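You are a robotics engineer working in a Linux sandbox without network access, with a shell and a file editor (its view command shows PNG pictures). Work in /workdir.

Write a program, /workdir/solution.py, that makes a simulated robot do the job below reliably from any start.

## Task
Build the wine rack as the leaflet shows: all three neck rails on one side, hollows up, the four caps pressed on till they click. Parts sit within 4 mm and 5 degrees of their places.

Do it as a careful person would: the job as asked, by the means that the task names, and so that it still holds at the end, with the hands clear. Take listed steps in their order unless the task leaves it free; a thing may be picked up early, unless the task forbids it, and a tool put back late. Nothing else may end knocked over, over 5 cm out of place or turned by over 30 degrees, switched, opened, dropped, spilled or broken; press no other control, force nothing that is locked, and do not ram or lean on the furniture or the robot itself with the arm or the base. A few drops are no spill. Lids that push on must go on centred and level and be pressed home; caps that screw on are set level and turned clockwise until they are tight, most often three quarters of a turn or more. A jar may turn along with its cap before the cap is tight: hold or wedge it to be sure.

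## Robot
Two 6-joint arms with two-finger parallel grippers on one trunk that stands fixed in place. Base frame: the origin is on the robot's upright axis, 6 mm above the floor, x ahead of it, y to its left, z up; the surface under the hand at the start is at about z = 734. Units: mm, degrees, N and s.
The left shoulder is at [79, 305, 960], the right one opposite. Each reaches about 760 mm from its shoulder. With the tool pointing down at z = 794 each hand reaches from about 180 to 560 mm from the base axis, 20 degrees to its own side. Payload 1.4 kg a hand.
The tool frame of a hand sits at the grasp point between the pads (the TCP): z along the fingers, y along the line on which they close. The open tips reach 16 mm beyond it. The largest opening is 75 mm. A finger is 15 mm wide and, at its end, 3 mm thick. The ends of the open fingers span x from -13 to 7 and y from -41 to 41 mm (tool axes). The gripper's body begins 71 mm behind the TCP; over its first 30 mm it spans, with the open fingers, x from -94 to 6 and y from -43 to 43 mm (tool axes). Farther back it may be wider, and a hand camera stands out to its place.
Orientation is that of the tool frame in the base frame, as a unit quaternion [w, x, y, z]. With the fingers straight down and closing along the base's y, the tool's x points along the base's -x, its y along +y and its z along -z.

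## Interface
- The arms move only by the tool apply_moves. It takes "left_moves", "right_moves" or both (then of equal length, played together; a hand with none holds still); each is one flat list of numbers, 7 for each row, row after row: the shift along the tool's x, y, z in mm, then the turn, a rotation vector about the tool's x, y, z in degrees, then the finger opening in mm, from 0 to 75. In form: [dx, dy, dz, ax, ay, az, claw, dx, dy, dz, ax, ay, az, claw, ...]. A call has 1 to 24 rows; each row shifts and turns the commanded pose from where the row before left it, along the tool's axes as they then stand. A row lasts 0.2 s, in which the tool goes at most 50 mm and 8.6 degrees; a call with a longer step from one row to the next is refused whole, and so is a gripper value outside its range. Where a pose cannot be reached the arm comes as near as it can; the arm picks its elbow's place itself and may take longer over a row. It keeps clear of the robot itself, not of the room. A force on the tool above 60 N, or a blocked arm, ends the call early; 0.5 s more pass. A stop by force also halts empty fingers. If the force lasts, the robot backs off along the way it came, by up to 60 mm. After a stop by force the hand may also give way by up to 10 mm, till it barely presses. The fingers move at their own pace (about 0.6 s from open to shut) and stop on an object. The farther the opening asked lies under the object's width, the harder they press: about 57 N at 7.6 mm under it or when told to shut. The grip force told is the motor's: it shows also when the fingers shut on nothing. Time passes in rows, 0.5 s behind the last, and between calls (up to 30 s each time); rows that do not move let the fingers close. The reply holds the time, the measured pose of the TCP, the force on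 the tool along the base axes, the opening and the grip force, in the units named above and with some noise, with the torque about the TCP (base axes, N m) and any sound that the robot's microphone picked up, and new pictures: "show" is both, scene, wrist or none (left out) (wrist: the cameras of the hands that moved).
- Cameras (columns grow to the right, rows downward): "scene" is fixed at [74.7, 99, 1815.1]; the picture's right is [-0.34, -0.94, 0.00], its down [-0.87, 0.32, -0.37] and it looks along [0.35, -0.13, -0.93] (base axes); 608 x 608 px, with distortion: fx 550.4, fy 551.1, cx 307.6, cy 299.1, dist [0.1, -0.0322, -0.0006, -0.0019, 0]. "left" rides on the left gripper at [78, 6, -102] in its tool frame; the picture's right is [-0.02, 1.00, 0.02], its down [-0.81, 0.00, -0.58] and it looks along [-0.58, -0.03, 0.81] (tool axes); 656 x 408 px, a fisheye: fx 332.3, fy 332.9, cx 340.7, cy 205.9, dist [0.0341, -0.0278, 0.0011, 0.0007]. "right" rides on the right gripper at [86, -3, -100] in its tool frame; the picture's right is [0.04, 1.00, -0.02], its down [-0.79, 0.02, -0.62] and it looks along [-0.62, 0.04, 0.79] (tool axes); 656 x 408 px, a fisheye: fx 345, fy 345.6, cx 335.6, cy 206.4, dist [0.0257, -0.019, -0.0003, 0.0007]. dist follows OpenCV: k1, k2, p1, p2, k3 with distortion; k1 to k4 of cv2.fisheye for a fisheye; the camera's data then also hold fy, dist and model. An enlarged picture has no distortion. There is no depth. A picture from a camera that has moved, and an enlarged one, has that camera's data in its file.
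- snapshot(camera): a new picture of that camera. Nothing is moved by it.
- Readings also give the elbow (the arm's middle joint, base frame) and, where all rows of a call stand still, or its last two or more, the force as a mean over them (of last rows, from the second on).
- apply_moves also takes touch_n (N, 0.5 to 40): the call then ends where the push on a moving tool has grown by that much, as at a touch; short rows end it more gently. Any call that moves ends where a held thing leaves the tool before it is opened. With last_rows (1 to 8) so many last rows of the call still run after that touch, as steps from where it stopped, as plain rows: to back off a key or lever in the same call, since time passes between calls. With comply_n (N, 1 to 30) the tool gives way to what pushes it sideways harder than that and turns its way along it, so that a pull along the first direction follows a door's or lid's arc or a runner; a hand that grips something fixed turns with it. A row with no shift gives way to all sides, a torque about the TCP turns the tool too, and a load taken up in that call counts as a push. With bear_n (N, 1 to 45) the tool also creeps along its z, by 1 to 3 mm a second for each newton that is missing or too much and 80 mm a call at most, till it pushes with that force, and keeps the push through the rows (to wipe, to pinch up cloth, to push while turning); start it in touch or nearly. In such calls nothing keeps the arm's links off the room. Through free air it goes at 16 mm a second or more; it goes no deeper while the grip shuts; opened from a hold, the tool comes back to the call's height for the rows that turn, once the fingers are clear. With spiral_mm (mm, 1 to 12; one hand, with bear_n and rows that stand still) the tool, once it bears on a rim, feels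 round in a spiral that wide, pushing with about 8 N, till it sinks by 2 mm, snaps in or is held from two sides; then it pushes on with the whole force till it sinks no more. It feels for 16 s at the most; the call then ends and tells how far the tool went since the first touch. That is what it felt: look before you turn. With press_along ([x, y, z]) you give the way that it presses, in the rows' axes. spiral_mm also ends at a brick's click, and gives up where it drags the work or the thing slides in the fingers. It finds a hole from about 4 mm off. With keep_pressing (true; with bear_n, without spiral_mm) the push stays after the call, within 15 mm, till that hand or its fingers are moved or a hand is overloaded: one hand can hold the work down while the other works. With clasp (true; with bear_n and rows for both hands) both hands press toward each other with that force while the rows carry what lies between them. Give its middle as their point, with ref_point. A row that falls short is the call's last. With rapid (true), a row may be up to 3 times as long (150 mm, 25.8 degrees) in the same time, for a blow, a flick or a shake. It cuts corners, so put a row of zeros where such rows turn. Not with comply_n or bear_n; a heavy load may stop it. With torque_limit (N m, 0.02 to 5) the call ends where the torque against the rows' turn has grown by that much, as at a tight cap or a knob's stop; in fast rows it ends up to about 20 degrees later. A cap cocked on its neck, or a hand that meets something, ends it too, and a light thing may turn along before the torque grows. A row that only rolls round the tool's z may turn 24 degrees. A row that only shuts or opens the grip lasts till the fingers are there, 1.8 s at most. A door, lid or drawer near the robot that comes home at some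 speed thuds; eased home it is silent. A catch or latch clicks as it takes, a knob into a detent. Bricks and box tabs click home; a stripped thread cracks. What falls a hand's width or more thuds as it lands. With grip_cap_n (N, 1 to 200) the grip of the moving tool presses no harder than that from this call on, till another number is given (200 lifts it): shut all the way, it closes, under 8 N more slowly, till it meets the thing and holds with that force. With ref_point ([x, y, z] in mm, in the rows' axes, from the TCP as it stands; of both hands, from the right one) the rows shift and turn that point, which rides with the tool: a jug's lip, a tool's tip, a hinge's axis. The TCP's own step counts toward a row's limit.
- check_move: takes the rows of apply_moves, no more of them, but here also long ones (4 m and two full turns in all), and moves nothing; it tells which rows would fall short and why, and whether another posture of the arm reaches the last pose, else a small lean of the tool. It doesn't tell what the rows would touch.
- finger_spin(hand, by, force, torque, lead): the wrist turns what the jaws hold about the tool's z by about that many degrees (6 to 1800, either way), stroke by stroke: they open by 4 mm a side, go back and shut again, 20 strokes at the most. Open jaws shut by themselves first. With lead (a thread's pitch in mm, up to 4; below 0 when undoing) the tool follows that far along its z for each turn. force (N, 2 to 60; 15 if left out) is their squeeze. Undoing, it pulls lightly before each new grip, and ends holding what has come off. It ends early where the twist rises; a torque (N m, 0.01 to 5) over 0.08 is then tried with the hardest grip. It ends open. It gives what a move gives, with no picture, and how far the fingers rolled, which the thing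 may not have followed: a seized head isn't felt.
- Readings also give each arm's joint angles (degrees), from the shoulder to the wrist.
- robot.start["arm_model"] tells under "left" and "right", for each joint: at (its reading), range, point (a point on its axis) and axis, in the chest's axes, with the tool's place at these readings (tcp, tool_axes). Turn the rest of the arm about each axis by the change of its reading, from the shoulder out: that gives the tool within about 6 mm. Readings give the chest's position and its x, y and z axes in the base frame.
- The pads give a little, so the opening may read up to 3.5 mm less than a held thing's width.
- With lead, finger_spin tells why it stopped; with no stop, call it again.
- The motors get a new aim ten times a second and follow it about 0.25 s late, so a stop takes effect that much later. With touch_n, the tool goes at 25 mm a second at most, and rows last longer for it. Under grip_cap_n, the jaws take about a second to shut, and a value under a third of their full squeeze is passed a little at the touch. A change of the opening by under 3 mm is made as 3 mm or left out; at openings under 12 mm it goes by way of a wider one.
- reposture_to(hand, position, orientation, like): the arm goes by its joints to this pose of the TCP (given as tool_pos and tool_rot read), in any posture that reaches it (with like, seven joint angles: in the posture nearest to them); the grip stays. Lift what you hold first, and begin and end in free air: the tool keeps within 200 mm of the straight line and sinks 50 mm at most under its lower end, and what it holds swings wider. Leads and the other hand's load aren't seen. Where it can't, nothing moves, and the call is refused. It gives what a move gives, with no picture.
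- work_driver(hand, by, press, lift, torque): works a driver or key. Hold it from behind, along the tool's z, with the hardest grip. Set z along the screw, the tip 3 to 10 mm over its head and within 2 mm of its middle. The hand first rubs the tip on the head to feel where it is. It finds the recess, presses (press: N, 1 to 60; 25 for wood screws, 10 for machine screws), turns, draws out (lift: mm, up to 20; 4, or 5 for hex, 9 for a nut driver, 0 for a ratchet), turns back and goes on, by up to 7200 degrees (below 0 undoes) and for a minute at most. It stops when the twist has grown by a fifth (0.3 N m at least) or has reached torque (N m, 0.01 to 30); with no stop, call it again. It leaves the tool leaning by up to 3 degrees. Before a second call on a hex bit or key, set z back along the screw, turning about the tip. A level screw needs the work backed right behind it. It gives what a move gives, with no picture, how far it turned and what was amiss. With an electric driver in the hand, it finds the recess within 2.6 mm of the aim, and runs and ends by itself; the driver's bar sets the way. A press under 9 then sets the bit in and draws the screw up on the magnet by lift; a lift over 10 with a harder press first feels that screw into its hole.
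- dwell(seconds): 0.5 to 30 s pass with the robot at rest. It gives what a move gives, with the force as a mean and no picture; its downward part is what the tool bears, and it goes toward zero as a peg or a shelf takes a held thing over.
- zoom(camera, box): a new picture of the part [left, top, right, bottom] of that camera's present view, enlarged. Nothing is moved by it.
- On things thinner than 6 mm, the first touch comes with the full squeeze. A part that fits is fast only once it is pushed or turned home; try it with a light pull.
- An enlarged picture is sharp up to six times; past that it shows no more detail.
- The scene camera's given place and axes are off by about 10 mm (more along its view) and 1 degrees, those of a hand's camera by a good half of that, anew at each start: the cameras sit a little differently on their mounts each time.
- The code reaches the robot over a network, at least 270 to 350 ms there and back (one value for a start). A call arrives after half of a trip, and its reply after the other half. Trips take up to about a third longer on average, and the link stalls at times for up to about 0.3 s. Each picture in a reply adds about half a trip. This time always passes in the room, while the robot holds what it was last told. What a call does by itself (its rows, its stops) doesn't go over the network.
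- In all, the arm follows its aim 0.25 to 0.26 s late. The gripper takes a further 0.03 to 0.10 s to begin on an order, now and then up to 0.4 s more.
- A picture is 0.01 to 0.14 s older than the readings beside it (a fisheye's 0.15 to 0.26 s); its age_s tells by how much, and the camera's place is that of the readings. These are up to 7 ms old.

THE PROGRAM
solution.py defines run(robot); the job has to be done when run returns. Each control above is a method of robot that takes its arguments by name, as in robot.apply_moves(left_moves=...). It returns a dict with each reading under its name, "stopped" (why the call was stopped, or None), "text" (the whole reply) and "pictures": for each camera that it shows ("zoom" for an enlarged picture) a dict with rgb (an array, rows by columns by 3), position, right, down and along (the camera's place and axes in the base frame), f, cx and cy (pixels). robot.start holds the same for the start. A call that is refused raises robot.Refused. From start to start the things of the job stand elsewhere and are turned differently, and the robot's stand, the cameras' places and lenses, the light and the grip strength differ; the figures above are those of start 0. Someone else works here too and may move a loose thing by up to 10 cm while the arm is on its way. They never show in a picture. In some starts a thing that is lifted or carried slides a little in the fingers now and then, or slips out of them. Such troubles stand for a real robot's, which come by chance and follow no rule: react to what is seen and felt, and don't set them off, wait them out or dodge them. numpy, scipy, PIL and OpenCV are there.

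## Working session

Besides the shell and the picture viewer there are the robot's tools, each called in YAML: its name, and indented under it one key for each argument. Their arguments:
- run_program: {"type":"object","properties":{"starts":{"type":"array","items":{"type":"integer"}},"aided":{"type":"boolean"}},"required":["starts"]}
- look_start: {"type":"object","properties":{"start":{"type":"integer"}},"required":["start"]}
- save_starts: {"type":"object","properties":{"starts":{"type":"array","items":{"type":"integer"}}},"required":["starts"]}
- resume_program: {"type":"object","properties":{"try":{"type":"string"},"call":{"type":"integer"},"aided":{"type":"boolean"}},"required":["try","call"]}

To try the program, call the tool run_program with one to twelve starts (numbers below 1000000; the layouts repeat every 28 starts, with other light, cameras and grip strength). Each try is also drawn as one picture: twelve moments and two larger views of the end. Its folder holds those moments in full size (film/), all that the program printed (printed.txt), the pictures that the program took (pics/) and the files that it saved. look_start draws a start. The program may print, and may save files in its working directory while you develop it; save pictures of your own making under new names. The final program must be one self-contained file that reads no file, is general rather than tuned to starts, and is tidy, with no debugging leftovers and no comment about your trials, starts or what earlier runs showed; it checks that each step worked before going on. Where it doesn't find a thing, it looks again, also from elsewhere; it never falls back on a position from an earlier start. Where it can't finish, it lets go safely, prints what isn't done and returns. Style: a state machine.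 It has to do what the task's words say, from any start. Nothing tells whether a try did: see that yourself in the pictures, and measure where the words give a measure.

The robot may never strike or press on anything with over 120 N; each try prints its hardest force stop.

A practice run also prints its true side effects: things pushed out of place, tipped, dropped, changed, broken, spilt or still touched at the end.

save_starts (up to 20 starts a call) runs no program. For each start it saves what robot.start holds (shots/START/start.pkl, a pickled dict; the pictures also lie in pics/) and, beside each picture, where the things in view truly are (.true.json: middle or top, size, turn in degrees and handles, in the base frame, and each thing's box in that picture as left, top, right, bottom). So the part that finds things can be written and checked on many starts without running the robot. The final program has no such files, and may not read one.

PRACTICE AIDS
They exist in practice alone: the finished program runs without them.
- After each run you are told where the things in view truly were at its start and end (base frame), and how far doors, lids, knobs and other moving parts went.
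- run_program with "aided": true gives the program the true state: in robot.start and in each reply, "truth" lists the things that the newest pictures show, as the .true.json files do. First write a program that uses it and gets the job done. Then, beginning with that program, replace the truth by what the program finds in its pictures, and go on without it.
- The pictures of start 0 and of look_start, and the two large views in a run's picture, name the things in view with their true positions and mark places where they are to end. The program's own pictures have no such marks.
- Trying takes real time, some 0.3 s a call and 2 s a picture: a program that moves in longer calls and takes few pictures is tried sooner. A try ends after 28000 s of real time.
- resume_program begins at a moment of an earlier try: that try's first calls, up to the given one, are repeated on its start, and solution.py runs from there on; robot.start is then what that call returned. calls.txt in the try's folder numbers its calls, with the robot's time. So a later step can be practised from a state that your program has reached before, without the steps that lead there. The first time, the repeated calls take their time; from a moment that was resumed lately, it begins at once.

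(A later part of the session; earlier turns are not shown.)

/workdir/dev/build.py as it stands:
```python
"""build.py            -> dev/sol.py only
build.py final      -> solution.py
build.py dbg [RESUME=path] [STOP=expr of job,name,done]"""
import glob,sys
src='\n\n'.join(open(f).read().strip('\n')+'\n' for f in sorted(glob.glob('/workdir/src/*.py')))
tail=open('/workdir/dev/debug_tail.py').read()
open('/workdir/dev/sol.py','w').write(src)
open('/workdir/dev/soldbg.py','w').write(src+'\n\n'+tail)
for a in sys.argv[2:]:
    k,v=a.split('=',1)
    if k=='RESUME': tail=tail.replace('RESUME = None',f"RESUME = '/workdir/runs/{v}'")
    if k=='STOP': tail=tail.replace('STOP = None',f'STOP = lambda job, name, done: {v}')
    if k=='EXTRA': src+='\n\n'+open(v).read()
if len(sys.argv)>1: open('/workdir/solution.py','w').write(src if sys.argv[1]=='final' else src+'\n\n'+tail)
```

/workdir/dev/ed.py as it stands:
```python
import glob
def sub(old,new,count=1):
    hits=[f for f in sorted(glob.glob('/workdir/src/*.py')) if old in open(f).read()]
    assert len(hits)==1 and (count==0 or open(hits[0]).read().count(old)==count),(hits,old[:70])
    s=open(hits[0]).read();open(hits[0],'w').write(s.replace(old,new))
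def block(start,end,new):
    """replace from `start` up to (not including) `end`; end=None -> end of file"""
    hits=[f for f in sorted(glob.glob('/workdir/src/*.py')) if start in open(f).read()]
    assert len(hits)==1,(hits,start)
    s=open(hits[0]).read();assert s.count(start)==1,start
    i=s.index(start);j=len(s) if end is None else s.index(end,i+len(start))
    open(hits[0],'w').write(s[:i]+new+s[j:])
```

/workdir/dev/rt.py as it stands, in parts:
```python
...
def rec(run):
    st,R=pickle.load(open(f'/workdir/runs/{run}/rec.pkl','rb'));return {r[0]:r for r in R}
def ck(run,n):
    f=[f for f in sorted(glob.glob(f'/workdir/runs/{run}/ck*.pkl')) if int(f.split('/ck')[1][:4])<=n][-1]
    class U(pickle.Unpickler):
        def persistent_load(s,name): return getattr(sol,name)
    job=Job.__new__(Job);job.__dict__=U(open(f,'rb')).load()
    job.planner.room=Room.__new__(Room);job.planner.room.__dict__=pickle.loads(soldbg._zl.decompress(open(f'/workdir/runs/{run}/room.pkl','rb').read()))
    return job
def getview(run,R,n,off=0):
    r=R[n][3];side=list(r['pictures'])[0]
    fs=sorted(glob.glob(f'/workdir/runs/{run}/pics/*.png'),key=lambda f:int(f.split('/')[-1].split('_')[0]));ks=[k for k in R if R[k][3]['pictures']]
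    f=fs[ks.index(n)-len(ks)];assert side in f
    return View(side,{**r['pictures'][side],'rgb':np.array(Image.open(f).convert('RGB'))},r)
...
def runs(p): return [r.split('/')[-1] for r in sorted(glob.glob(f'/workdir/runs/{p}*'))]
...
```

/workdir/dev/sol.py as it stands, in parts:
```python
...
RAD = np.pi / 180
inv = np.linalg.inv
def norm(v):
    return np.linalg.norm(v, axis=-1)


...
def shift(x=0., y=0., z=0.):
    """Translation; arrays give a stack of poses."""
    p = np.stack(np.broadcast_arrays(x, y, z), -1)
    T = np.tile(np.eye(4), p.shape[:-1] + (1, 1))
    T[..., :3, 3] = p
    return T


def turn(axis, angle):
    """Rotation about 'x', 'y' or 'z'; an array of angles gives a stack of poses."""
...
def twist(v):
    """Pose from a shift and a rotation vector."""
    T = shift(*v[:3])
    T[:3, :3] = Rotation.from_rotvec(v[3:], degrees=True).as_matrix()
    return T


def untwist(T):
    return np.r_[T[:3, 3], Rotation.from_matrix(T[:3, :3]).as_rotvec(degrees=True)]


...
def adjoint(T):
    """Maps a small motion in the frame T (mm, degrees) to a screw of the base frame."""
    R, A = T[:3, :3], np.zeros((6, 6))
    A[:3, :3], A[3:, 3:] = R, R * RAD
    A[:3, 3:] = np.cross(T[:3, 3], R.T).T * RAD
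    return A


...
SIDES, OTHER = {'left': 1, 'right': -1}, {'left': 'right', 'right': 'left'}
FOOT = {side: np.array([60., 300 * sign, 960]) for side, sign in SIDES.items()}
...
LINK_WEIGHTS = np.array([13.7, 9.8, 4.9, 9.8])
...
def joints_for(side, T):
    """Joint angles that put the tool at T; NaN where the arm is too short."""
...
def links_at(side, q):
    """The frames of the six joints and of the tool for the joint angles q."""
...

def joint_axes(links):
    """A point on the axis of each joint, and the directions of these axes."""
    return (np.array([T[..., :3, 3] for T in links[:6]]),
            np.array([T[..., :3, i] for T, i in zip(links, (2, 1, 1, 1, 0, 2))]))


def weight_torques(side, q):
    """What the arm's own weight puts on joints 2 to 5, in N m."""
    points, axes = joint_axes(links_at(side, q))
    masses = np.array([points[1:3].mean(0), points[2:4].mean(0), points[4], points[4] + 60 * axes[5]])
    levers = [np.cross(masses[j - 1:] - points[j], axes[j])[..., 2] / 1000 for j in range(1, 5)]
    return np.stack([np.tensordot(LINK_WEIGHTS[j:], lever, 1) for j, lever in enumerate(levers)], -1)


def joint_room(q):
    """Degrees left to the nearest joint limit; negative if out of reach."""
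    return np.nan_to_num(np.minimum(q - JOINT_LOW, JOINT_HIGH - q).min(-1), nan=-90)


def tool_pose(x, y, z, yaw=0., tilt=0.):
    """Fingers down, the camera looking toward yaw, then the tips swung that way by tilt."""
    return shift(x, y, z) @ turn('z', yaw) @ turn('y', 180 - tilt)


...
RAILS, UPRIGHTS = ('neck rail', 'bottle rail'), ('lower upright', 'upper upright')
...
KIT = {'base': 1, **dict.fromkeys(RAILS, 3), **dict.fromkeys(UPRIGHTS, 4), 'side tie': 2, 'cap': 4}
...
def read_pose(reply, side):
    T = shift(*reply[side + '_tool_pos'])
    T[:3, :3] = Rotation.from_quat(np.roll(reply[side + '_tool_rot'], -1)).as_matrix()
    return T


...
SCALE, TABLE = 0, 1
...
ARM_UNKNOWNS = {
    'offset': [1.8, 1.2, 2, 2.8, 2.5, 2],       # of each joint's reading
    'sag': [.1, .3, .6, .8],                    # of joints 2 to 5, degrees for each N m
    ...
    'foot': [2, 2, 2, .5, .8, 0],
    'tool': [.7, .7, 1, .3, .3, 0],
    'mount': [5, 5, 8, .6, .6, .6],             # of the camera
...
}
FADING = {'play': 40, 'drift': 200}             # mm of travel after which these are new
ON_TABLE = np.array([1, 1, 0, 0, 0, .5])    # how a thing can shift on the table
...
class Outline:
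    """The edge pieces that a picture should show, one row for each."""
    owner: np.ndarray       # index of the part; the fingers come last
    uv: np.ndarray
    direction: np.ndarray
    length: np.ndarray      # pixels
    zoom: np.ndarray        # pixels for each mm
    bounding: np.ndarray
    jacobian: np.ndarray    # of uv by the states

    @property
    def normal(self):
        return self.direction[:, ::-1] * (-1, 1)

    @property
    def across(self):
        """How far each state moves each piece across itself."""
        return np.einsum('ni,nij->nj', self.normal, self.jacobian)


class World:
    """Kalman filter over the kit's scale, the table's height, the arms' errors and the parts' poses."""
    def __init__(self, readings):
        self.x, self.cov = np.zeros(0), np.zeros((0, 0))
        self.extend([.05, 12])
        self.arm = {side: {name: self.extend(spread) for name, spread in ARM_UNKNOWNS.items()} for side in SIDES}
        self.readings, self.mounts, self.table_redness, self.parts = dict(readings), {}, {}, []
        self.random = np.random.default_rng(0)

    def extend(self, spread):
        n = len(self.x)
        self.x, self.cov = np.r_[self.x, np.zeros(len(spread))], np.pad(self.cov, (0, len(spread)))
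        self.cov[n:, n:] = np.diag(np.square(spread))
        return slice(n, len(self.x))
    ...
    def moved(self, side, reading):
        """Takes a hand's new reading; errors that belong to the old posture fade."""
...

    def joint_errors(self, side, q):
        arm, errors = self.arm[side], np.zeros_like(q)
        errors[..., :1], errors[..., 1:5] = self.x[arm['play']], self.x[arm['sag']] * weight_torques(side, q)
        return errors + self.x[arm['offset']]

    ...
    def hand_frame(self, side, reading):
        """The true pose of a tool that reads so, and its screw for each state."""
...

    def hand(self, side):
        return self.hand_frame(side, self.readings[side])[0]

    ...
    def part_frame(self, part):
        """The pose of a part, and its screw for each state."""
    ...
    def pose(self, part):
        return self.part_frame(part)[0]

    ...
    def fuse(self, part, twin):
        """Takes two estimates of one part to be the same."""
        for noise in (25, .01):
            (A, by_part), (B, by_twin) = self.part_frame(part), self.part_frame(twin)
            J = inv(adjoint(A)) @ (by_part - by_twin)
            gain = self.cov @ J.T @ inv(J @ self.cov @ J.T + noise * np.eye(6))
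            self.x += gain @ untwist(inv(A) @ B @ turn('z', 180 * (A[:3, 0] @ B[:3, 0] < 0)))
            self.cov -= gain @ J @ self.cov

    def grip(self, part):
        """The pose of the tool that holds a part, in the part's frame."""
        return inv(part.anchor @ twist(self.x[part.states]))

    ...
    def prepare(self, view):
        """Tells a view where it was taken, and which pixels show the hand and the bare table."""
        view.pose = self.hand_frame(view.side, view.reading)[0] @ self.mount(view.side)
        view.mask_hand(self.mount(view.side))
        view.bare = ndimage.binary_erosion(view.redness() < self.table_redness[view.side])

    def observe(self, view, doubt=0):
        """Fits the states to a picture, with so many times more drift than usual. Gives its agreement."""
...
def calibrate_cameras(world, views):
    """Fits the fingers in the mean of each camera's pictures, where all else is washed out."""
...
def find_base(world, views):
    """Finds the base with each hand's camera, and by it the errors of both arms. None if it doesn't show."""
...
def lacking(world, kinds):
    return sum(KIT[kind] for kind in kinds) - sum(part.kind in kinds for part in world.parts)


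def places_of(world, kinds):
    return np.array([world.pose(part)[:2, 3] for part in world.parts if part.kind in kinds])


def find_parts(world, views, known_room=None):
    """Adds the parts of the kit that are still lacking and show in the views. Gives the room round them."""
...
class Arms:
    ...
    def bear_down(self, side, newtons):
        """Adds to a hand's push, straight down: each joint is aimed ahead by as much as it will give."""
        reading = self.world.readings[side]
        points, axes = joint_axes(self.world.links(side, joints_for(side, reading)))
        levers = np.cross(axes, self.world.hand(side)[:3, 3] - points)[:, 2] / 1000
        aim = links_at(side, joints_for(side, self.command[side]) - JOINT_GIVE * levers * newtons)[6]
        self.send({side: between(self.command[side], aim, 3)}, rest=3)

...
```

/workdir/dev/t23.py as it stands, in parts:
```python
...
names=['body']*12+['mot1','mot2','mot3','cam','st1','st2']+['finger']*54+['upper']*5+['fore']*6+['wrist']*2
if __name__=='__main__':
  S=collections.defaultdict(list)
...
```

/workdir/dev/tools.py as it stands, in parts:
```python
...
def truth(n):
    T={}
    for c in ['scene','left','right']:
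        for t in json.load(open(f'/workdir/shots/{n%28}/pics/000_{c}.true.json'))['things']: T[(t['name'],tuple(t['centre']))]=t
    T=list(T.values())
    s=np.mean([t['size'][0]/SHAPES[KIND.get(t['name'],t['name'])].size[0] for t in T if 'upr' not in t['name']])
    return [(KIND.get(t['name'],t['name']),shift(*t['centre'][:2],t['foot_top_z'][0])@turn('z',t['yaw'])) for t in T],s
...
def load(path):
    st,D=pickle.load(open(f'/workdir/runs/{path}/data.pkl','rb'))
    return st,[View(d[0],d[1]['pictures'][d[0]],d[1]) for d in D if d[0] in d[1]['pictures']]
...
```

```bash
cd /workdir/dev; cat > t46.py <<'E'
from rt import *
np.set_printoptions(precision=1)
out={}
for run in sys.argv[1:]:
  R=rec(run);j0=ck(run,37);rows=[]
  T,s=truth(int(run.split('start')[1]));w=j0.world
  P=np.array([places_of(w,k).mean(0) for k in (RAILS,('base',),UPRIGHTS)]);Q=np.array([np.mean([t[:2,3] for k,t in T if k in ks],0) for ks in (RAILS,('base',),UPRIGHTS)])
  p,q=(P-P.mean(0))@[1,1j],(Q-Q.mean(0))@[1,1j];a=np.degrees(np.angle((q*p.conj()).sum()))
  G=shift(*Q.mean(0),T[0][1][2,3]+.8)@turn('z',a)@shift(*-P.mean(0),-w.table)
  for n in [n for n in R if n>37 and R[n][3]['pictures']]:
    v=getview(run,R,n);res=[]
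    for t in range(3):
        w=copy.deepcopy(j0.world);w.random=np.random.default_rng(t);w.moved(v.side,v.reading);w.prepare(v)
        H0=w.hand(v.side);A=w.observe(v,(5,14,20)[t])
        sc=sum(l*s for l,s in A.values())/(1+sum(l for l,s in A.values()));res.append((sc,t,w.hand(v.side)))
        if sc>.85: break
    sc,_,H=max(res);rows.append((v.side,n,sc,joints_for(v.side,v.reading),H0,H))
  pickle.dump((G,rows),open(f'sw{run[9:]}.pkl','wb'))
E
(python t46.py 027_start144 027_start115 & python t46.py 027_start125 027_start163; wait); cat > t47.py <<'E'
from rt import *
np.set_printoptions(precision=1,floatmode='fixed')
G,rows=pickle.load(open(f'sw{sys.argv[1]}.pkl','rb'))
for side,n,sc,q,H0,H in sorted([r for r in rows if r[0]==sys.argv[2]],key=lambda r:r[3][2]):
    if sc>.6: print(n,f'{sc:.2f}',q.round().astype(int),H[:3,3]-H0[:3,3],untwist(H@inv(H0))[3:],joints_for(side,G@H)-q)
E
python t47.py 144 left
```

```text
105 0.95 [ 4 59 26 76 -2 89] [-19.6  11.6  -4.7] [-0.1  0.8  1.4] [ 0.9  3.3 -3.9  6.3  0.1  2.4]
67 0.90 [-22  68  30  77   9 -68] [-12.8  10.8  -2.3] [-0.1  0.7  1.0] [ 1.5  4.6 -6.6  7.7 -0.1  3.3]
69 0.90 [-19  62  37  81  14 -44] [-10.4   8.3   0.4] [-0.1  0.5  0.9] [ 1.3  5.5 -8.8  8.8 -0.2  3.2]
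56 0.93 [-40  51  39  64  -9 -92] [-3.0  5.0  1.3] [-0.1  0.3  0.2] [ 1.5  5.1 -7.4  7.7  0.2  4.2]
50 0.94 [ -42   51   39   64    0 -106] [-2.0  5.5  0.6] [-0.1  0.3  0.4] [ 1.6  5.1 -7.2  7.8  0.2  4.2]
42 0.91 [-47  58  40  69   6 -16] [-3.0  5.4  0.4] [0.2 0.4 0.5] [ 1.8  5.9 -8.6  8.8 -0.5  4.1]
107 0.91 [12 64 40 57 -1 86] [-18.6   6.9  -5.0] [-0.0  0.6  0.9] [ 0.4  4.3 -5.8  7.0  0.1  2.3]
76 0.95 [ -1  55  40  81  14 -64] [-11.2   8.2   1.0] [-0.1  0.6  0.9] [ 0.9  5.6 -9.2  9.0  0.0  2.8]
95 0.92 [-43  49  42  65  -5  40] [-3.1  3.0  1.5] [0.1 0.2 0.2] [ 1.3  5.8 -8.5  8.3 -0.2  4.1]
58 0.95 [ -39   48   43   80   -8 -110] [-2.6  4.0  1.0] [-0.2  0.2  0.1] [ 1.5  5.0 -7.0  7.2 -0.1  4.2]
48 0.94 [-43  48  43  74   6 -21] [-1.7  2.5  0.4] [0.3 0.2 0.2] [ 1.4  6.3 -9.1  8.7 -0.6  4.2]
113 0.82 [ 17  64  46  47 -13 108] [-17.2   4.7  -3.7] [-0.1  0.4  0.7] [ 0.0  4.4 -6.5  7.6  0.3  2.1]
46 0.95 [-44  48  48  54   4   0] [-0.8  1.2  0.7] [ 0.1 -0.2  0.0] [ 1.3  5.8 -8.1  8.1 -0.2  4.4]
65 0.93 [-23  40  54  82  12 -49] [-2.4  2.2  0.1] [-0.0 -0.0  0.1] [ 0.9  5.4 -7.4  7.1 -0.4  3.6]
74 0.94 [ -1  51  56  82 -11 -22] [-7.3  1.8 -1.5] [-0.2  0.2  0.4] [ 0.2  5.5 -8.2  7.5  0.2  2.5]
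93 0.91 [-47  34  56  76   5  19] [ 0.0 -0.1  0.2] [ 0.2 -0.1 -0.1] [ 1.4  4.5 -4.9  5.9 -0.7  4.4]
99 0.96 [-34  38  59  83 -11  16] [-0.5  0.0 -0.6] [-0.1 -0.1 -0.2] [ 1.1  5.0 -6.2  5.7 -0.7  4.0]
91 0.92 [-49  33  59  69 -12  75] [-0.5 -0.5  0.3] [-0.0 -0.1 -0.2] [ 1.4  3.7 -3.3  4.6 -0.3  4.7]
63 0.94 [-28  53  62  73  13 -48] [-3.5  2.4 -1.8] [-0.0 -0.2 -0.1] [ 1.1  5.2 -7.4  7.1 -0.9  3.8]
78 0.95 [ -1  51  62  50   2 -31] [-5.9  1.5 -3.6] [0.0 0.2 0.2] [ 0.0  5.5 -7.8  7.5 -0.0  2.7]
61 0.95 [-30  42  63  48   9 -30] [-1.1  0.4 -0.4] [ 0.2 -0.2 -0.0] [ 0.9  5.5 -7.5  7.5 -0.3  4.0]
82 0.91 [  6  38  63  66  12 -23] [-2.0 -0.4 -0.7] [ 0.1  0.0 -0.1] [-0.5  5.5 -7.6  6.9 -0.0  2.3]
101 0.94 [  1  32  64  76 -13  29] [-1.5  0.2 -0.1] [-0.1  0.0  0.2] [-0.3  5.4 -7.1  6.5  0.1  2.3]
117 0.94 [20 39 65 64 12 31] [-2.7 -1.8 -0.9] [ 0.3  0.2 -0.0] [-1.3  4.9 -6.6  6.3 -0.0  1.5]
109 0.92 [ 15  27  66  84   2 108] [-1.4 -1.4  0.1] [0.1 0.2 0.1] [-1.2  4.5 -5.4  5.4  0.3  1.5]
53 0.86 [-41  29  67  77  15  -7] [ 0.5  1.1 -0.1] [ 0.2 -0.1 -0.2] [ 1.5  4.5 -4.7  5.9 -0.9  4.5]
44 0.91 [-46  44  67  63  -9 -54] [-1.2  1.7 -0.4] [-0.0  0.1 -0.2] [ 1.7  4.2 -4.8  5.5 -0.6  4.7]
72 0.92 [ -3  28  69  64 -12 -35] [-1.0 -0.1 -0.4] [-0.2  0.0  0.0] [-0.1  5.0 -6.2  6.0  0.2  2.7]
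87 0.95 [-54  42  71  74  -4  82] [-0.5  1.9 -0.7] [ 0.0 -0.1 -0.1] [ 2.0  3.7 -3.4  4.7 -1.3  4.6]
103 0.93 [  3  31  71  68 -18  77] [-2.1 -1.6 -0.7] [-0.0  0.1 -0.0] [-0.6  4.9 -6.2  6.1  0.1  2.2]
97 0.83 [-37  41  72  51  -8  51] [-2.2  1.0  0.1] [-0.1 -0.1 -0.1] [ 1.2  4.3 -5.2  5.8 -0.2  4.2]
80 0.95 [  1  49  73  80 -19 -45] [-3.8 -1.2 -1.1] [-0.2  0.2  0.1] [-0.2  5.4 -8.1  7.3  0.3  2.4]
84 0.92 [ 12  40  74  52   0 -73] [-2.7 -0.8 -1.2] [ 0.1  0.0 -0.0] [-0.8  4.9 -6.6  6.6  0.1  2.1]
115 0.91 [ 17  46  79  77 -15  54] [-4.8 -1.7 -2.4] [-0.0  0.1  0.2] [-1.1  4.8 -6.5  6.3  0.9  1.6]
89 0.94 [-52  31  92  44  -8  56] [-1.5  1.2 -0.9] [ 0.1 -0.0 -0.2] [ 2.0  3.6 -2.8  4.2 -0.5  5.1]
38 0.88 [ 40 -16 114  82   0   0] [0.3 0.5 0.5] [0.1 0.2 0.1] [-3.7  3.2 -0.6  1.8  0.9 -1.0]
```

```bash
cd /workdir/dev; cat > t48.py <<'E'
from rt import *
from scipy.optimize import least_squares
np.set_printoptions(precision=1,floatmode='fixed')
def jac(side,q):
    L=links_at(side,q);p,a=joint_axes(L);tip=L[6][...,:3,3]
    return np.moveaxis(np.concatenate([np.cross(a,tip-p)*RAD,a],-1),0,-1),L[6]   # n,6,6 (mm/deg, deg/deg)
def diff(A,B): return np.c_[A[:,:3,3]-B[:,:3,3],Rotation.from_matrix(A[:,:3,:3]@np.swapaxes(B[:,:3,:3],1,2)).as_rotvec(degrees=True)]
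def model(side,q,x,mode):
    off,sag,cal,tool,g,c=x[:6],x[6:10],x[10:16],x[16:22],x[22:28],x[28:]
    F=shift(*FOOT[side]);C=F@twist(cal)@inv(F)
    s=np.zeros_like(q);s[:,1:5]=sag*weight_torques(side,q)
    if mode=='rigid': return F@twist(g)@inv(F)@C@links_at(side,q+off+s)[6]@twist(tool)
    J,T=jac(side,q+off*('+' in mode));e=diff(C@T,T)
    if 'dls' in mode:
        W=np.r_[1,1,1,[17.45]*3]; JW=J*W[:,None]
        d=(np.swapaxes(JW,1,2)@np.linalg.solve(JW@np.swapaxes(JW,1,2)+c[1]**2*np.eye(6),(e*W)[...,None]))[...,0]
    else: d=np.linalg.solve(J,e[...,None])[...,0]
    if 'tot' in mode: d=d+off;off=0
    if 'max' in mode: d=d*np.minimum(1,c[0]/np.abs(d).max(1))[:,None]
    if 'norm' in mode: d=d*np.minimum(1,c[0]/norm(d))[:,None]
    if 'clip' in mode: d=np.clip(d,-c[0],c[0])
    return F@twist(g)@inv(F)@links_at(side,q+off+d+s)[6]@twist(tool)
SD=np.r_[[3]*6,.1,.3,.6,.8,15,15,15,2,2,3,2,2,2,.5,.5,.5,1,1,1,.2,.2,.2,30,3]
def data(n,side):
    G,rows=pickle.load(open(f'sw{n}.pkl','rb'));rows=[r for r in rows if r[0]==side and r[2]>.85]
    return np.array([r[3] for r in rows]),G@np.array([r[5] for r in rows])
def fit(side,q,H,mode):
    x0=np.zeros(30);x0[28:]=8,.3
    def res(x,m=mode): return np.r_[(diff(model(side,q,x,m),H)/[.6,.6,.6,.15,.15,.15]).ravel(),(x-x0)/SD]
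    x=least_squares(res,x0,args=('rigid',),loss='soft_l1').x
    r=least_squares(res,x,loss='soft_l1',f_scale=2);return r.x,r.cost
if __name__=='__main__':
  for n in (144,115,125,163):
    for side in SIDES:
        q,H=data(n,side)
        if len(q)<12: continue
        print(n,side,len(q),end=': ')
        for mode in sys.argv[1:]:
            x,c=fit(side,q,H,mode);print(f'{mode} {c:.0f} {x[28]:.1f},{abs(x[29]):.2f}',end=' | ')
        print('cal',x[10:16])
E
python t48.py rigid lin max norm clip dls totmax dlsmax
```

```text
144 left 34: rigid 575 8.0,0.30 | lin 367 8.0,0.30 | max 93 9.3,0.30 | norm 93 11.2,0.30 | clip 484 4.5,0.30 | dls 361 8.0,0.34 | totmax 268 13.0,0.30 | dlsmax 88 9.3,0.28 | cal [23.3 -2.1 -6.3  0.4 -1.2 -1.9]
144 right 37: rigid 99 8.0,0.30 | lin 71 8.0,0.30 | max 83 12.2,0.30 | norm 83 15.0,0.30 | clip 87 10.8,0.30 | dls 66 8.0,0.83 | totmax 71 10.4,0.30 | dlsmax 66 8.0,0.83 | cal [ 9.8 -4.3 -0.9 -0.5 -0.6 -0.7]
115 left 36: rigid 112 8.0,0.30 | lin 113 8.0,0.30 | max 74 6.0,0.30 | norm 74 7.9,0.30 | clip 113 8.6,0.30 | dls 106 8.0,0.51 | totmax 99 5.6,0.30 | dlsmax 106 8.0,0.51 | cal [-15.8  -7.8   1.7  -0.4  -0.8  -0.7]
115 right 37: rigid 640 8.0,0.30 | lin 639 8.0,0.30 | max 136 6.0,0.30 | norm 135 7.2,0.30 | clip 763 6.0,0.30 | dls 614 8.0,0.24 | totmax 259 11.2,0.30 | dlsmax 134 6.1,0.11 | cal [13.2  0.4 -4.7  0.1 -0.7 -1.3]
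125 left 36: rigid 243 8.0,0.30 | lin 211 8.0,0.30 | max 83 7.3,0.30 | norm 83 8.8,0.30 | clip 192 19.6,0.30 | dls 155 8.0,0.38 | totmax 200 21.2,0.30 | dlsmax 83 7.3,0.00 | cal [13.0 -1.0 -5.1 -0.2 -0.4  0.1]
125 right 37: rigid 62 8.0,0.30 | lin 63 8.0,0.30 | max 61 4.0,0.30 | norm 63 7.8,0.30 | clip 63 7.0,0.30 | dls 60 8.0,0.30 | totmax 62 4.3,0.30 | dlsmax 60 8.0,0.30 | cal [-3.6 -0.6  2.5 -0.1 -1.0  0.1]
163 left 15: rigid 216 8.0,0.30 | lin 219 8.0,0.30 | max 51 8.9,0.30 | norm 52 11.5,0.30 | clip 218 8.8,0.30 | dls 213 8.0,0.46 | totmax 219 11.2,0.30 | dlsmax 51 8.9,0.00 | cal [-25.7   0.1   3.3   0.1  -0.8  -0.5]
```

```bash
cd /workdir/dev; cat > t49.py <<'E'
import t48
from t48 import *
def model(side,q,x,mode):
    off,sag,cal,tool,g,c=x[:6],x[6:10],x[10:16],x[16:22],x[22:28],x[28:]
    F=shift(*FOOT[side]);C=F@twist(cal)@inv(F)
    s=np.zeros_like(q);s[:,1:5]=sag*weight_torques(side,q)
    if mode=='rigid': return F@twist(g)@inv(F)@C@links_at(side,q+off+s)[6]@twist(tool)
    cap=float(mode.split(':')[1]) if ':' in mode else c[0]
    def step(q0):
        J,T=jac(side,q0);d=np.linalg.solve(J,diff(C@T,T)[...,None])[...,0]
        return d*np.minimum(1,cap/np.abs(d).max(1))[:,None]
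    d=step(q)
    if 'imp' in mode:
        for _ in range(6): d=step(q+d)
    if 'mid' in mode:
        for _ in range(4): d=step(q+d/2)
    if 'tru' in mode:
        for _ in range(6): d=step(q+d+off)
    return F@twist(g)@inv(F)@links_at(side,q+off+d+s)[6]@twist(tool)
t48.model=model
if __name__=='__main__':
  for n,side in ((144,'left'),(144,'right'),(115,'left'),(115,'right'),(125,'left'),(163,'left')):
        q,H=data(n,side)
        print(n,side,len(q),end=': ')
        for mode in sys.argv[1:]:
            x,c=fit(side,q,H,mode);print(f'{mode} {c:.0f} {x[28]:.1f}',end=' | ')
        print('off',x[:6],'cal',x[10:16])
E
python t49.py e mid imp tru &  python t49.py e:5.73 e:7 e:8.6 imp:5.73 imp:7 imp:8.6 imp:11.5 > /tmp/o2; wait; cat /tmp/o2
```

```text
144 left 34: e 93 9.3 | mid 115 9.3 | imp 151 8.4 | tru 121 9.2 | off [ 1.5 -1.1  3.7  3.9  0.1  2.7] cal [20.9 -1.1 -7.1  0.3 -1.0 -1.6]
144 right 37: e 83 12.2 | mid 102 3.9 | imp 100 4.7 | tru 119 7.5 | off [-1.6 -0.3  1.2  1.9 -4.7  2.0] cal [ 9.0 -5.2 -6.3  0.1 -0.5  0.8]
115 left 36: e 74 6.0 | mid 108 8.7 | imp 107 8.4 | tru 109 8.4 | off [-1.1  0.2 -1.1 -3.3 -4.0  3.1] cal [-16.0  -8.0   2.0  -0.5  -0.7  -0.1]
115 right 37: e 136 6.0 | mid 118 6.9 | imp 141 5.3 | tru 146 5.2 | off [ 1.1  0.7 -1.0  4.2  0.5  3.0] cal [10.9 -0.5 -6.1  0.2 -0.7 -1.0]
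125 left 36: e 83 7.3 | mid 79 7.8 | imp 94 7.2 | tru 93 7.4 | off [-0.7 -0.1 -0.3  3.9 -1.5  1.4] cal [12.2 -0.3 -5.6 -0.2 -0.4  0.1]
163 left 15: e 51 8.9 | mid 59 8.0 | imp 69 7.1 | tru 211 8.2 | off [ 0.6 -1.4  2.6 -8.3 -3.7 -4.4] cal [-21.2  -2.7   4.4   0.2  -0.1  -1.2]
144 left 34: e:5.73 142 8.0 | e:7 115 8.0 | e:8.6 95 8.0 | imp:5.73 172 8.0 | imp:7 158 8.0 | imp:8.6 151 8.0 | imp:11.5 181 8.0 | off [ 1.4 -1.3  3.5  3.5  0.1  2.8] cal [21.5 -2.1 -5.6  0.2 -0.9 -1.4]
144 right 37: e:5.73 90 8.0 | e:7 88 8.0 | e:8.6 86 8.0 | imp:5.73 102 8.0 | imp:7 114 8.0 | imp:8.6 143 8.0 | imp:11.5 93 8.0 | off [-2.7 -0.1  0.1  2.4 -4.7  2.0] cal [ 7.7 -5.1 -7.5 -0.5 -0.5  1.5]
115 left 36: e:5.73 74 8.0 | e:7 75 8.0 | e:8.6 81 8.0 | imp:5.73 65 8.0 | imp:7 107 8.0 | imp:8.6 107 8.0 | imp:11.5 107 8.0 | off [-1.2  0.2 -0.7 -3.3 -4.1  3.1] cal [-14.9  -7.0   2.0  -0.5  -0.8   0.0]
115 right 37: e:5.73 136 8.0 | e:7 139 8.0 | e:8.6 155 8.0 | imp:5.73 142 8.0 | imp:7 161 8.0 | imp:8.6 183 8.0 | imp:11.5 230 8.0 | off [ 0.6  0.3 -0.7  3.9  0.6  2.9] cal [14.8 -2.8 -4.0  0.0 -0.5 -0.6]
125 left 36: e:5.73 88 8.0 | e:7 83 8.0 | e:8.6 86 8.0 | imp:5.73 99 8.0 | imp:7 95 8.0 | imp:8.6 98 8.0 | imp:11.5 128 8.0 | off [-0.7 -0.1 -0.1  3.6 -1.5  1.4] cal [14.6  0.3 -4.8 -0.2 -0.4  0.1]
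163 left 15: e:5.73 68 8.0 | e:7 58 8.0 | e:8.6 52 8.0 | imp:5.73 74 8.0 | imp:7 69 8.0 | imp:8.6 202 8.0 | imp:11.5 202 8.0 | off [ 1.1 -1.4  2.4 -7.8 -3.8 -4.4] cal [-20.3  -1.8   3.0   0.0  -0.6  -1.8]
```

```bash
cd /workdir/dev
cat > t50.py <<'E'
from rt import *
np.set_printoptions(precision=1,floatmode='fixed')
pts=[(x,y,z,yaw,t) for t in (0,30) for x in (250,350,450) for y in (100,300) for z in (780,950) for yaw in (0,)]
E=[];OFF=[]
for run in runs('024')+runs('025'):
    T,s=truth(int(run.split('start')[1]))
    w=ck(run,37).world
    P=np.array([places_of(w,k).mean(0) for k in (RAILS,('base',),UPRIGHTS)]);Q=np.array([np.mean([t[:2,3] for k,t in T if k in ks],0) for ks in (RAILS,('base',),UPRIGHTS)])
    p,q=(P-P.mean(0))@[1,1j],(Q-Q.mean(0))@[1,1j];a=np.degrees(np.angle((q*p.conj()).sum()))
    G=shift(*Q.mean(0),T[0][1][2,3]+.8)@turn('z',a)@shift(*-P.mean(0),-w.table)
    for side,sg in SIDES.items():
        E.append([(G@w.hand_frame(side,r)[0]-r)[:3,3]*(1,sg,1) for r in (tool_pose(*np.multiply(p,(1,sg,1,sg,1))) for p in pts)])
        OFF.append(np.r_[w.x[w.arm[side]['offset']],w.x[w.arm[side]['sag']]])
E=np.array(E)
for p,m,s in zip(pts,E.mean(0),E.std(0)): print(p,m,s)
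np.set_printoptions(precision=2);print(np.mean(OFF,0),np.std(OFF,0))
E
python t50.py
```

```text
(250, 100, 780, 0, 0) [ 0.7  1.4 -1.0] [2.1 7.4 1.4]
(250, 100, 950, 0, 0) [-0.6  0.2 -1.0] [2.3 6.6 1.2]
(250, 300, 780, 0, 0) [0.8 0.4 0.2] [2.2 2.1 1.9]
(250, 300, 950, 0, 0) [-0.4  0.1  0.2] [1.0 2.3 1.3]
(350, 100, 780, 0, 0) [ 0.4  1.3 -0.6] [1.4 5.9 1.3]
(350, 100, 950, 0, 0) [-0.5  0.2 -0.6] [1.5 5.2 1.1]
(350, 300, 780, 0, 0) [0.5 0.4 0.4] [1.9 1.5 1.6]
(350, 300, 950, 0, 0) [-0.4  0.1  0.5] [0.9 1.7 1.1]
(450, 100, 780, 0, 0) [ 0.2  1.3 -0.6] [1.1 4.8 1.2]
(450, 100, 950, 0, 0) [-0.4  0.2 -0.6] [1.7 4.1 1.2]
(450, 300, 780, 0, 0) [0.2 0.4 0.4] [1.6 1.3 1.3]
(450, 300, 950, 0, 0) [-0.4  0.2  0.4] [0.9 1.3 1.0]
(250, 100, 780, 0, 30) [ 0.5  2.3 -1.0] [3.4 9.4 3.9]
(250, 100, 950, 0, 30) [-1.2  0.9 -1.0] [3.7 8.2 4.4]
(250, 300, 780, 0, 30) [-0.4  0.4  0.1] [2.4 2.1 4.3]
(250, 300, 950, 0, 30) [-1.7  0.1  0.0] [0.9 2.3 5.1]
(350, 100, 780, 0, 30) [-0.2  2.2 -0.6] [1.8 7.4 4.3]
(350, 100, 950, 0, 30) [-1.4  0.9 -0.6] [1.9 6.6 4.8]
(350, 300, 780, 0, 30) [-0.7  0.4  0.4] [2.4 1.5 4.3]
(350, 300, 950, 0, 30) [-1.8  0.1  0.4] [1.1 1.7 5.0]
(450, 100, 780, 0, 30) [-0.6  2.0 -0.5] [1.4 6.0 4.6]
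(450, 100, 950, 0, 30) [-1.6  0.9 -0.4] [1.2 5.3 5.0]
(450, 300, 780, 0, 30) [-0.9  0.5  0.5] [2.2 1.3 4.4]
(450, 300, 950, 0, 30) [-1.8  0.2  0.6] [1.1 1.3 5.0]
[-0.10  0.34 -0.02 -0.07 -0.20  0.32  0.03  0.01  0.37 -0.04] [1.30 0.35 0.48 1.79 1.64 1.97 0.02 0.10 0.21 0.06]
```

```bash
cd /workdir/dev; cat > e3.py <<'E'
from ed import *
block('def joint_axes(links):','def joint_room(q):','''def joint_screws(links):
    """The screw by which a degree of each joint moves the hand, one to a column."""
    axes = [T[..., :3, i] * RAD for T, i in zip(links, (2, 1, 1, 1, 0, 2))]
    return np.stack([np.concatenate([np.cross(T[..., :3, 3], axis), axis], -1) for T, axis in zip(links, axes)], -1)


def weight_torques(links):
    """What the arm's own weight puts on joints 2 to 5, in N m."""
    points = [T[..., :3, 3] for T in links[1:5]]
    axes = [T[..., :3, i] for T, i in zip(links[1:], (1, 1, 1, 0))]
    masses = np.array([(points[0] + points[1]) / 2, (points[1] + points[2]) / 2,
                       points[3], points[3] + 60 * links[5][..., :3, 2]])
    moments = [np.tensordot(LINK_WEIGHTS[j:], masses[j:] - point, 1) for j, point in enumerate(points)]
    return np.stack([np.cross(moment, axis)[..., 2] / 1000 for moment, axis in zip(moments, axes)], -1)


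''')
block("    'offset': [1.8","    'tool': [.7",'''    'offset': [1.8, 1.2, 2, 3.5, 3, 2.7],       # of each joint's reading
    'sag': [.1, .3, .6, .8],                    # of joints 2 to 5, degrees for each N m
    'play': [.11],                              # of joint 1, which no weight holds to one side
    'trim': [20, 12, 10, .5, .8, 1.3],          # a rigid motion that makes up for these at the fingertips
    'limit': [1.5],                             # of what the trim may ask of a joint, round TRIM_LIMIT
''')
sub("FADING = {","TRIM_LIMIT = 7.5\nFADING = {")
sub('''        self.random = np.random.default_rng(0)

''','''        self.random = np.random.default_rng(0)
        for side, x, z in itertools.product(SIDES, (300, 450), (790, 950)):     # straight ahead, the tips read true
            tool, J = self.hand_frame(side, tool_pose(x, FOOT[side][1], z))
            self.correct((inv(adjoint(tool)) @ J)[:3], np.zeros(3), 2.5)

''')
sub('''    @property
    def scale(self):''','''    def correct(self, J, errors, noise):
        gain = self.cov @ J.T @ inv(J @ self.cov @ J.T + noise ** 2 * np.eye(len(J)))
        self.x, self.cov = self.x + gain @ errors, self.cov - gain @ J @ self.cov

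    @property
    def scale(self):''')
block('    def joint_errors(self','    def hand(self, side):','''    def joint_errors(self, side, q, x):
        """What to add to the joints' readings q, by the states x. Either may be a stack."""
        arm, links = self.arm[side], links_at(side, q)
        trim = np.linalg.solve(joint_screws(links), adjoint(shift(*FOOT[side])) @ x[..., arm['trim'], None])[..., 0]
        excess = np.abs(trim).max(-1, keepdims=True) / (TRIM_LIMIT + x[..., arm['limit']])
        errors = x[..., arm['offset']] + trim / np.maximum(excess, 1)
        errors[..., :1] += x[..., arm['play']]
        errors[..., 1:5] += x[..., arm['sag']] * weight_torques(links)
        return errors

    def tool_error(self, side):
        return twist(self.x[self.arm[side]['tool']] + self.x[self.arm[side]['drift']])

    def links(self, side, q):
        """Where the joints and the tool truly are when the joints read q."""
        links = links_at(side, q + self.joint_errors(side, q, self.x))
        return links[:6] + [links[6] @ self.tool_error(side)]

    def joints(self, side, poses):
        """What the joints read when the tool is truly at these poses."""
        q = joints_for(side, poses @ inv(self.tool_error(side)))
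        near = joint_room(q) > -20
        true = q[near]
        for _ in range(4):
            q[near] = true - self.joint_errors(side, q[near], self.x)
        return q

    def hand_frame(self, side, reading):
        """The true pose of a tool that reads so, and its screw for each state."""
        arm, q = self.arm[side], joints_for(side, reading)
        links, errors = self.links(side, q), self.joint_errors(side, q, self.x + np.eye(len(self.x)) / 1000)
        J = joint_screws(links) @ (errors - errors[SCALE]).T * 1000
        J[:, arm['tool']] = J[:, arm['drift']] = adjoint(links[6])
        return links[6], J

''')
block('        for noise in (25, .01):','    def grip(self','''        for noise in (5, .1):
            (A, by_part), (B, by_twin) = self.part_frame(part), self.part_frame(twin)
            errors = untwist(inv(A) @ B @ turn('z', 180 * (A[:3, 0] @ B[:3, 0] < 0)))
            self.correct(inv(adjoint(A)) @ (by_part - by_twin), errors, noise)

''')
sub('''        reading = self.world.readings[side]
        points, axes = joint_axes(self.world.links(side, joints_for(side, reading)))
        levers = np.cross(axes, self.world.hand(side)[:3, 3] - points)[:, 2] / 1000
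''','''        links = self.world.links(side, joints_for(side, self.world.readings[side]))
        levers = (inv(adjoint(shift(*links[6][:3, 3]))) @ joint_screws(links))[2] / RAD / 1000
''')
E
python e3.py && python build.py && grep -n "joint_axes\|arm_ends\|weight_torques" sol.py; cat >> rt.py <<'E'
def resurvey(run):
    st,R=pickle.load(open(f'/workdir/runs/{run}/rec.pkl','rb'));R={r[0]:r for r in R}
    w=World({s:read_pose(st,s) for s in SIDES});V=[getview(run,R,n) for n in R if n<=37 and R[n][3]['pictures']]
    calibrate_cameras(w,V);base=find_base(w,V)
    if not base: return None,None,R
    room=find_parts(w,V)
    for v in V: w.observe(v)
    for s in SIDES: w.moved(s,read_pose(R[37][3],s))
    return w,room,R
def gauge(w,run):
    T,s=truth(int(run.split('start')[1]))
    P=np.array([places_of(w,k).mean(0) for k in (RAILS,('base',),UPRIGHTS)]);Q=np.array([np.mean([t[:2,3] for k,t in T if k in ks],0) for ks in (RAILS,('base',),UPRIGHTS)])
    p,q=(P-P.mean(0))@[1,1j],(Q-Q.mean(0))@[1,1j];a=np.degrees(np.angle((q*p.conj()).sum()))
    return np.r_[Q.mean(0)-P.mean(0),T[0][1][2,3]+.8-w.table,a]
E
cat > t51.py <<'E'
from rt import *
np.set_printoptions(precision=1,floatmode='fixed')
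for run in sys.argv[1:]:
    t=time.time();w0,room,R=resurvey(run);print(run,'lack',lacking(w0,KIT),'gauge',gauge(w0,run),f't{time.time()-t:.0f}')
    pickle.dump((w0,room),open(f'nw{run[9:]}.pkl','wb'))
    ws=copy.deepcopy(w0)
    for side in SIDES:
        E=[]
        for n in [n for n in R if n>37 and side in R[n][3]['pictures']]:
            v=getview(run,R,n);o=[joints_for(side,v.reading)[2]]
            for w,d in ((copy.deepcopy(w0),6),(ws,1)):
                w.moved(side,v.reading);w.prepare(v);H0=inv(w.pose(w.parts[0]))@w.hand(side);A=w.observe(v,d)
                o+=[norm((inv(w.pose(w.parts[0]))@w.hand(side)-H0)[:3,3]),sum(l*s for l,s in A.values())/(1+sum(l for l,s in A.values()))]
            E.append(o)
        E=np.array(E);E=E[np.argsort(E[:,0])];a=w0.arm[side]
        print(' ',side,'off',w0.x[a['offset']],'trim',w0.x[a['trim']],'->',ws.x[a['trim']],ws.x[a['limit']]);print('   survey-only',E[:8,1],'rest max %.1f'%E[8:,1].max(),'seq',E[:8,3],'rest max %.1f'%E[8:,3].max(),'min share %.2f'%E[:,4].min())
E
(python t51.py 027_start144 027_start115 > /tmp/o0 & python t51.py 027_start125 027_start163 >/tmp/o1; wait); cat /tmp/o0 /tmp/o1
```

```text
152:def weight_torques(links):
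569:        errors[..., 1:5] += x[..., arm['sag']] * weight_torques(links)
027_start144 lack 0 gauge [ 0.7  2.0 -0.3 -0.1] t40
  left off [-0.1  0.7  0.4  4.4  0.3  2.6] trim [19.9 -1.8 -5.1  0.2 -1.4 -0.0] -> [19.6 -1.3 -4.2  0.2 -1.4 -1.7] [1.2]
   survey-only [11.0 10.4  8.3  6.4  7.6  7.4  7.8  7.4] rest max 6.4 seq [0.7 0.7 0.8 0.4 0.8 7.5 1.3 1.3] rest max 1.5 min share 0.82
  right off [-0.6  0.4  0.1  1.9 -4.6  2.1] trim [ 8.0 -9.1 -1.0 -0.4 -0.6 -0.3] -> [ 7.3 -8.3  1.1 -0.5 -0.6 -0.2] [1.0]
   survey-only [2.8 2.4 1.4 4.3 2.0 2.0 2.2 2.6] rest max 2.8 seq [1.6 1.6 1.3 1.4 1.1 0.7 0.9 1.1] rest max 2.0 min share 0.86
027_start115 lack 0 gauge [-0.1  1.1  0.2 -0.2] t43
  left off [-0.7  0.2 -0.2 -3.4 -3.9  3.4] trim [-15.4  -7.0  -0.4  -0.3  -0.8  -0.4] -> [-14.8  -6.8  -0.5  -0.4  -0.9  -1.0] [0.2]
   survey-only [0.6 2.2 2.2 1.8 2.1 1.7 1.4 2.0] rest max 2.8 seq [1.0 1.3 0.6 1.3 0.6 0.9 0.6 1.4] rest max 2.1 min share 0.87
  right off [-0.0  0.1  0.5  3.2  0.7  3.0] trim [16.4 -0.8 -2.1  0.1 -0.7 -0.0] -> [15.5  0.0 -2.7  0.0 -0.8 -1.0] [0.6]
   survey-only [7.3 5.2 3.4 6.6 3.9 5.3 2.4 4.5] rest max 5.9 seq [4.1 1.2 3.2 1.3 0.4 1.9 0.7 0.6] rest max 2.0 min share 0.73
027_start125 lack 0 gauge [-1.0  1.1  0.3  0.1] t40
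  left off [-0.3  0.4 -0.0  2.9 -1.4  1.6] trim [14.8 -2.5 -1.1 -0.1 -0.4 -0.1] -> [14.4 -1.9 -3.1 -0.2 -0.5  0.3] [1.2]
   survey-only [5.4 5.5 5.6 3.9 2.8 5.8 3.1 4.0] rest max 6.0 seq [1.3 1.6 0.8 2.6 0.8 0.8 0.7 1.0] rest max 3.0 min share 0.81
  right off [-0.0  0.6  0.1 -0.9  0.2  1.1] trim [-3.1 -0.3 -0.5 -0.1 -1.0 -0.0] -> [-2.5 -0.1  2.2 -0.1 -1.0 -0.0] [0.0]
   survey-only [4.2 4.3 3.3 1.6 3.2 1.0 2.0 2.0] rest max 3.6 seq [3.3 3.7 0.9 1.5 0.9 1.0 1.1 1.3] rest max 2.7 min share 0.86
027_start163 lack 0 gauge [ 0.6  1.1 -0.4 -0.2] t41
  left off [-0.5 -0.0  0.0 -6.1 -3.7 -5.1] trim [-26.1  -1.8   2.0   0.1  -0.7  -0.4] -> [-25.2   0.7   3.9   0.1  -0.7  -0.5] [1.0]
   survey-only [2.3 2.1 3.8 2.3 3.0 2.5 2.0 1.9] rest max 4.7 seq [0.5 0.6 0.6 1.1 0.6 0.3 2.1 0.6] rest max 1.7 min share 0.52
  right off [ 0.1  0.4  0.5 -0.3  0.1 -0.3] trim [ 0.7 -1.1 -0.9 -0.1 -1.0  0.1] -> [ 0.1  0.4 -0.2 -0.0 -1.1 -0.0] [0.0]
   survey-only [2.2 2.5 2.6 1.9 1.2 1.7 1.9 1.8] rest max 3.8 seq [1.2 0.8 1.4 1.2 0.7 0.6 0.7 1.3] rest max 2.1 min share 0.58
```

```bash
cd /workdir/dev; python - <<'E'
from ed import *
sub("TRIM_LIMIT = 7.5","TRIM_LIMIT = 8.5");sub("'limit': [1.5],  ","'limit': [1.],   ")
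E
python build.py
cat t14.py; echo ----; cat t39.py; cat > t52.py <<'E'
from rt import *
np.set_printoptions(precision=1,floatmode='fixed')
for run in (runs('024')+runs('025'))[int(sys.argv[1])::2]:
    t=time.time();w0,room,R=resurvey(run)
    if not w0: print(run,'FAIL');continue
    print(run,int(run[9:])%28,'lack',lacking(w0,KIT),'gauge',gauge(w0,run),f't{time.time()-t:.0f}',[round(w0.x[w0.arm[s]['trim']][0]) for s in SIDES])
    pickle.dump((w0,room),open(f'nw{run[9:]}.pkl','wb'))
E
(python t52.py 0 > /tmp/o0 & python t52.py 1 >/tmp/o1; wait); cat /tmp/o0 /tmp/o1
```

```text
from tools import *
def tiltof(g): return round(np.degrees(np.arcsin(np.clip(-g[2,0],-1,1)))),round(np.degrees(np.arcsin(g[2,1]))),round(g[0,3])
for n in map(int,sys.argv[1:]):
  try:
    w,room=pickle.load(open(f'world{n}.pkl','rb'));pl=Planner(w,room,leaflet());t=time.time();log=[]
    for h in SIDES: w.moved(h,PARKED[h])
    def sethand(h,T): w.readings[h]=links_at(h,w.joints(h,T))[6]
    def do(e):
        k=e.part.kind;T=w.pose(e.part)@e.grip;o=opening_for(k,w.scale);lift=pl.seat_lift(e.seat) if e.spot is None else 12
        log.append(f"{'' if e.spot is None else '~'}{k[0]}{e.side[0].upper()}{e.cost:.0f}:{str(tiltof(e.grip)[0])+'*'*int(abs(e.grip[0,3])>20) if e.spot is None else tiltof(e.grip)}")
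        g=squared(k,e.grip)
        a=pl.way(e.side,backed_off(T,50,k in BY_PEG),o);sethand(e.side,shift(z=40 if k in UPRIGHTS else 12)@T);w.attach(e.part,e.side,inv(g))
        goal=(pl.seat_pose(e.seat) if e.spot is None else e.spot)@e.turn
        b=pl.way(e.side,shift(z=lift)@goal@g,o-15,e.part);sethand(e.side,goal@g)
        if e.spot is None: w.attach(e.part,w.parts[0],e.seat.anchor@e.turn);e.seat.part=e.part
        else: w.lay(e.part,goal,0)
        pl.way(e.side,w.hand_frame(e.side,PARKED[e.side])[0],o);w.readings[e.side]=PARKED[e.side]
    pl.plan_slide();m=pl.slide;B=w.pose(w.parts[0]);log.append(f'{time.time()-t:.0f}s')
    if m:
        log.append(f'move {B[:2,3].round()} {heading(B)%180:.0f} -> {m.sweep[-1][:2,3].round()} {heading(m.sweep[-1])%180:.0f}');B=m.sweep[-1]
        for p in m.blockers: do(pl.clear_away(p))
        w.lay(w.parts[0],B,0);pl.slide=None
    log.append('|')
    while not all(s.part for s in pl.seats):
        do(pl.next_errand())
        if len(log)>45: raise Trouble('loop')
    print(n,round(time.time()-t),' '.join(log),flush=True)
  except Exception as ex:
    import traceback
    pickle.dump(pl,open(f'/tmp/fail{n}.pkl','wb'))
    print(n,' '.join(log),'EXC',repr(ex),[f.lineno for f in traceback.extract_tb(ex.__traceback__)],flush=True)
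----
from rt import *
for n in (66,504):
    j=ck('025_start156',n);w=j.world;P=j.planner
    part=[p for p in w.parts if p.kind=='side tie' and w.pose(p)[0,3]<200][0]
    print(untwist(w.pose(part)),w.scale,w.table)
    grips,price=grips_for('side tie',w.scale,True);things=w.resting(but=part)
    for side in SIDES:
        turns=turns_of('side tie')
        q,cost=P.strain(side,w.pose(part)[None][:,None,None]@turns@grips[:,None],None)
        ok=cost<NEVER
        room=P.clearance(side,q[ok].reshape(-1,6),opening_for('side tie',w.scale),things).reshape(-1,3)
        idx=np.argwhere(ok)
        print(side,len(grips),ok.sum(),'leans',np.unique(lean_of(grips).round()))
        for i in np.argsort(-room.min(1))[:6]:
            g=grips[idx[i][1]];print('  tilt',round(np.degrees(np.arcsin(-g[2,0]))),'lean',round(np.degrees(np.arcsin(g[2,1]))),g[:3,3],idx[i][2],room[i],cost[ok][i],q[ok][i,0])
    print(P.clear_away(part))
024_start112 0 lack 0 gauge [-0.8  1.0  1.1  0.1] t39 [5, 2]
024_start114 2 lack 0 gauge [-0.5  0.4  0.5  0.0] t39 [3, 0]
024_start117 5 lack 0 gauge [-1.2 -0.4  0.8  0.0] t39 [-6, 3]
024_start121 9 lack 0 gauge [ 0.2  0.6 -0.2 -0.0] t38 [-4, -11]
024_start123 11 lack 0 gauge [-0.8  0.3  1.2  0.0] t39 [-14, -1]
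025_start144 4 lack 0 gauge [0.4 2.1 0.2 0.0] t40 [20, 8]
025_start148 8 lack 0 gauge [-0.9  0.3 -0.1 -0.0] t40 [-11, -2]
025_start154 14 lack 0 gauge [-0.9 -0.9  0.4  0.1] t39 [11, -1]
025_start159 19 lack 0 gauge [-0.1  0.4 -0.1  0.1] t39 [2, 6]
025_start166 26 lack 0 gauge [-0.5  0.6  0.6 -0.1] t40 [8, 3]
024_start113 1 lack 0 gauge [-0.9  0.2  0.5  0.0] t38 [-6, 10]
024_start115 3 lack 0 gauge [ 0.2  1.1  0.3 -0.2] t40 [-15, 16]
024_start118 6 lack 0 gauge [-0.7  0.1  0.4 -0.0] t39 [-1, -8]
024_start122 10 lack 0 gauge [-0.5 -1.8  0.4  0.0] t39 [1, -12]
024_start125 13 lack 0 gauge [-0.6  0.9 -0.2  0.0] t40 [15, -3]
025_start147 7 lack 0 gauge [-0.7  0.7  0.2  0.1] t40 [12, -5]
025_start152 12 lack 0 gauge [-0.7  0.5 -0.1 -0.1] t38 [6, -2]
025_start156 16 lack 0 gauge [-0.4  0.7 -0.6  0.0] t39 [-5, -1]
025_start163 23 lack 0 gauge [ 0.8  0.9 -0.7 -0.2] t41 [-26, 1]
```

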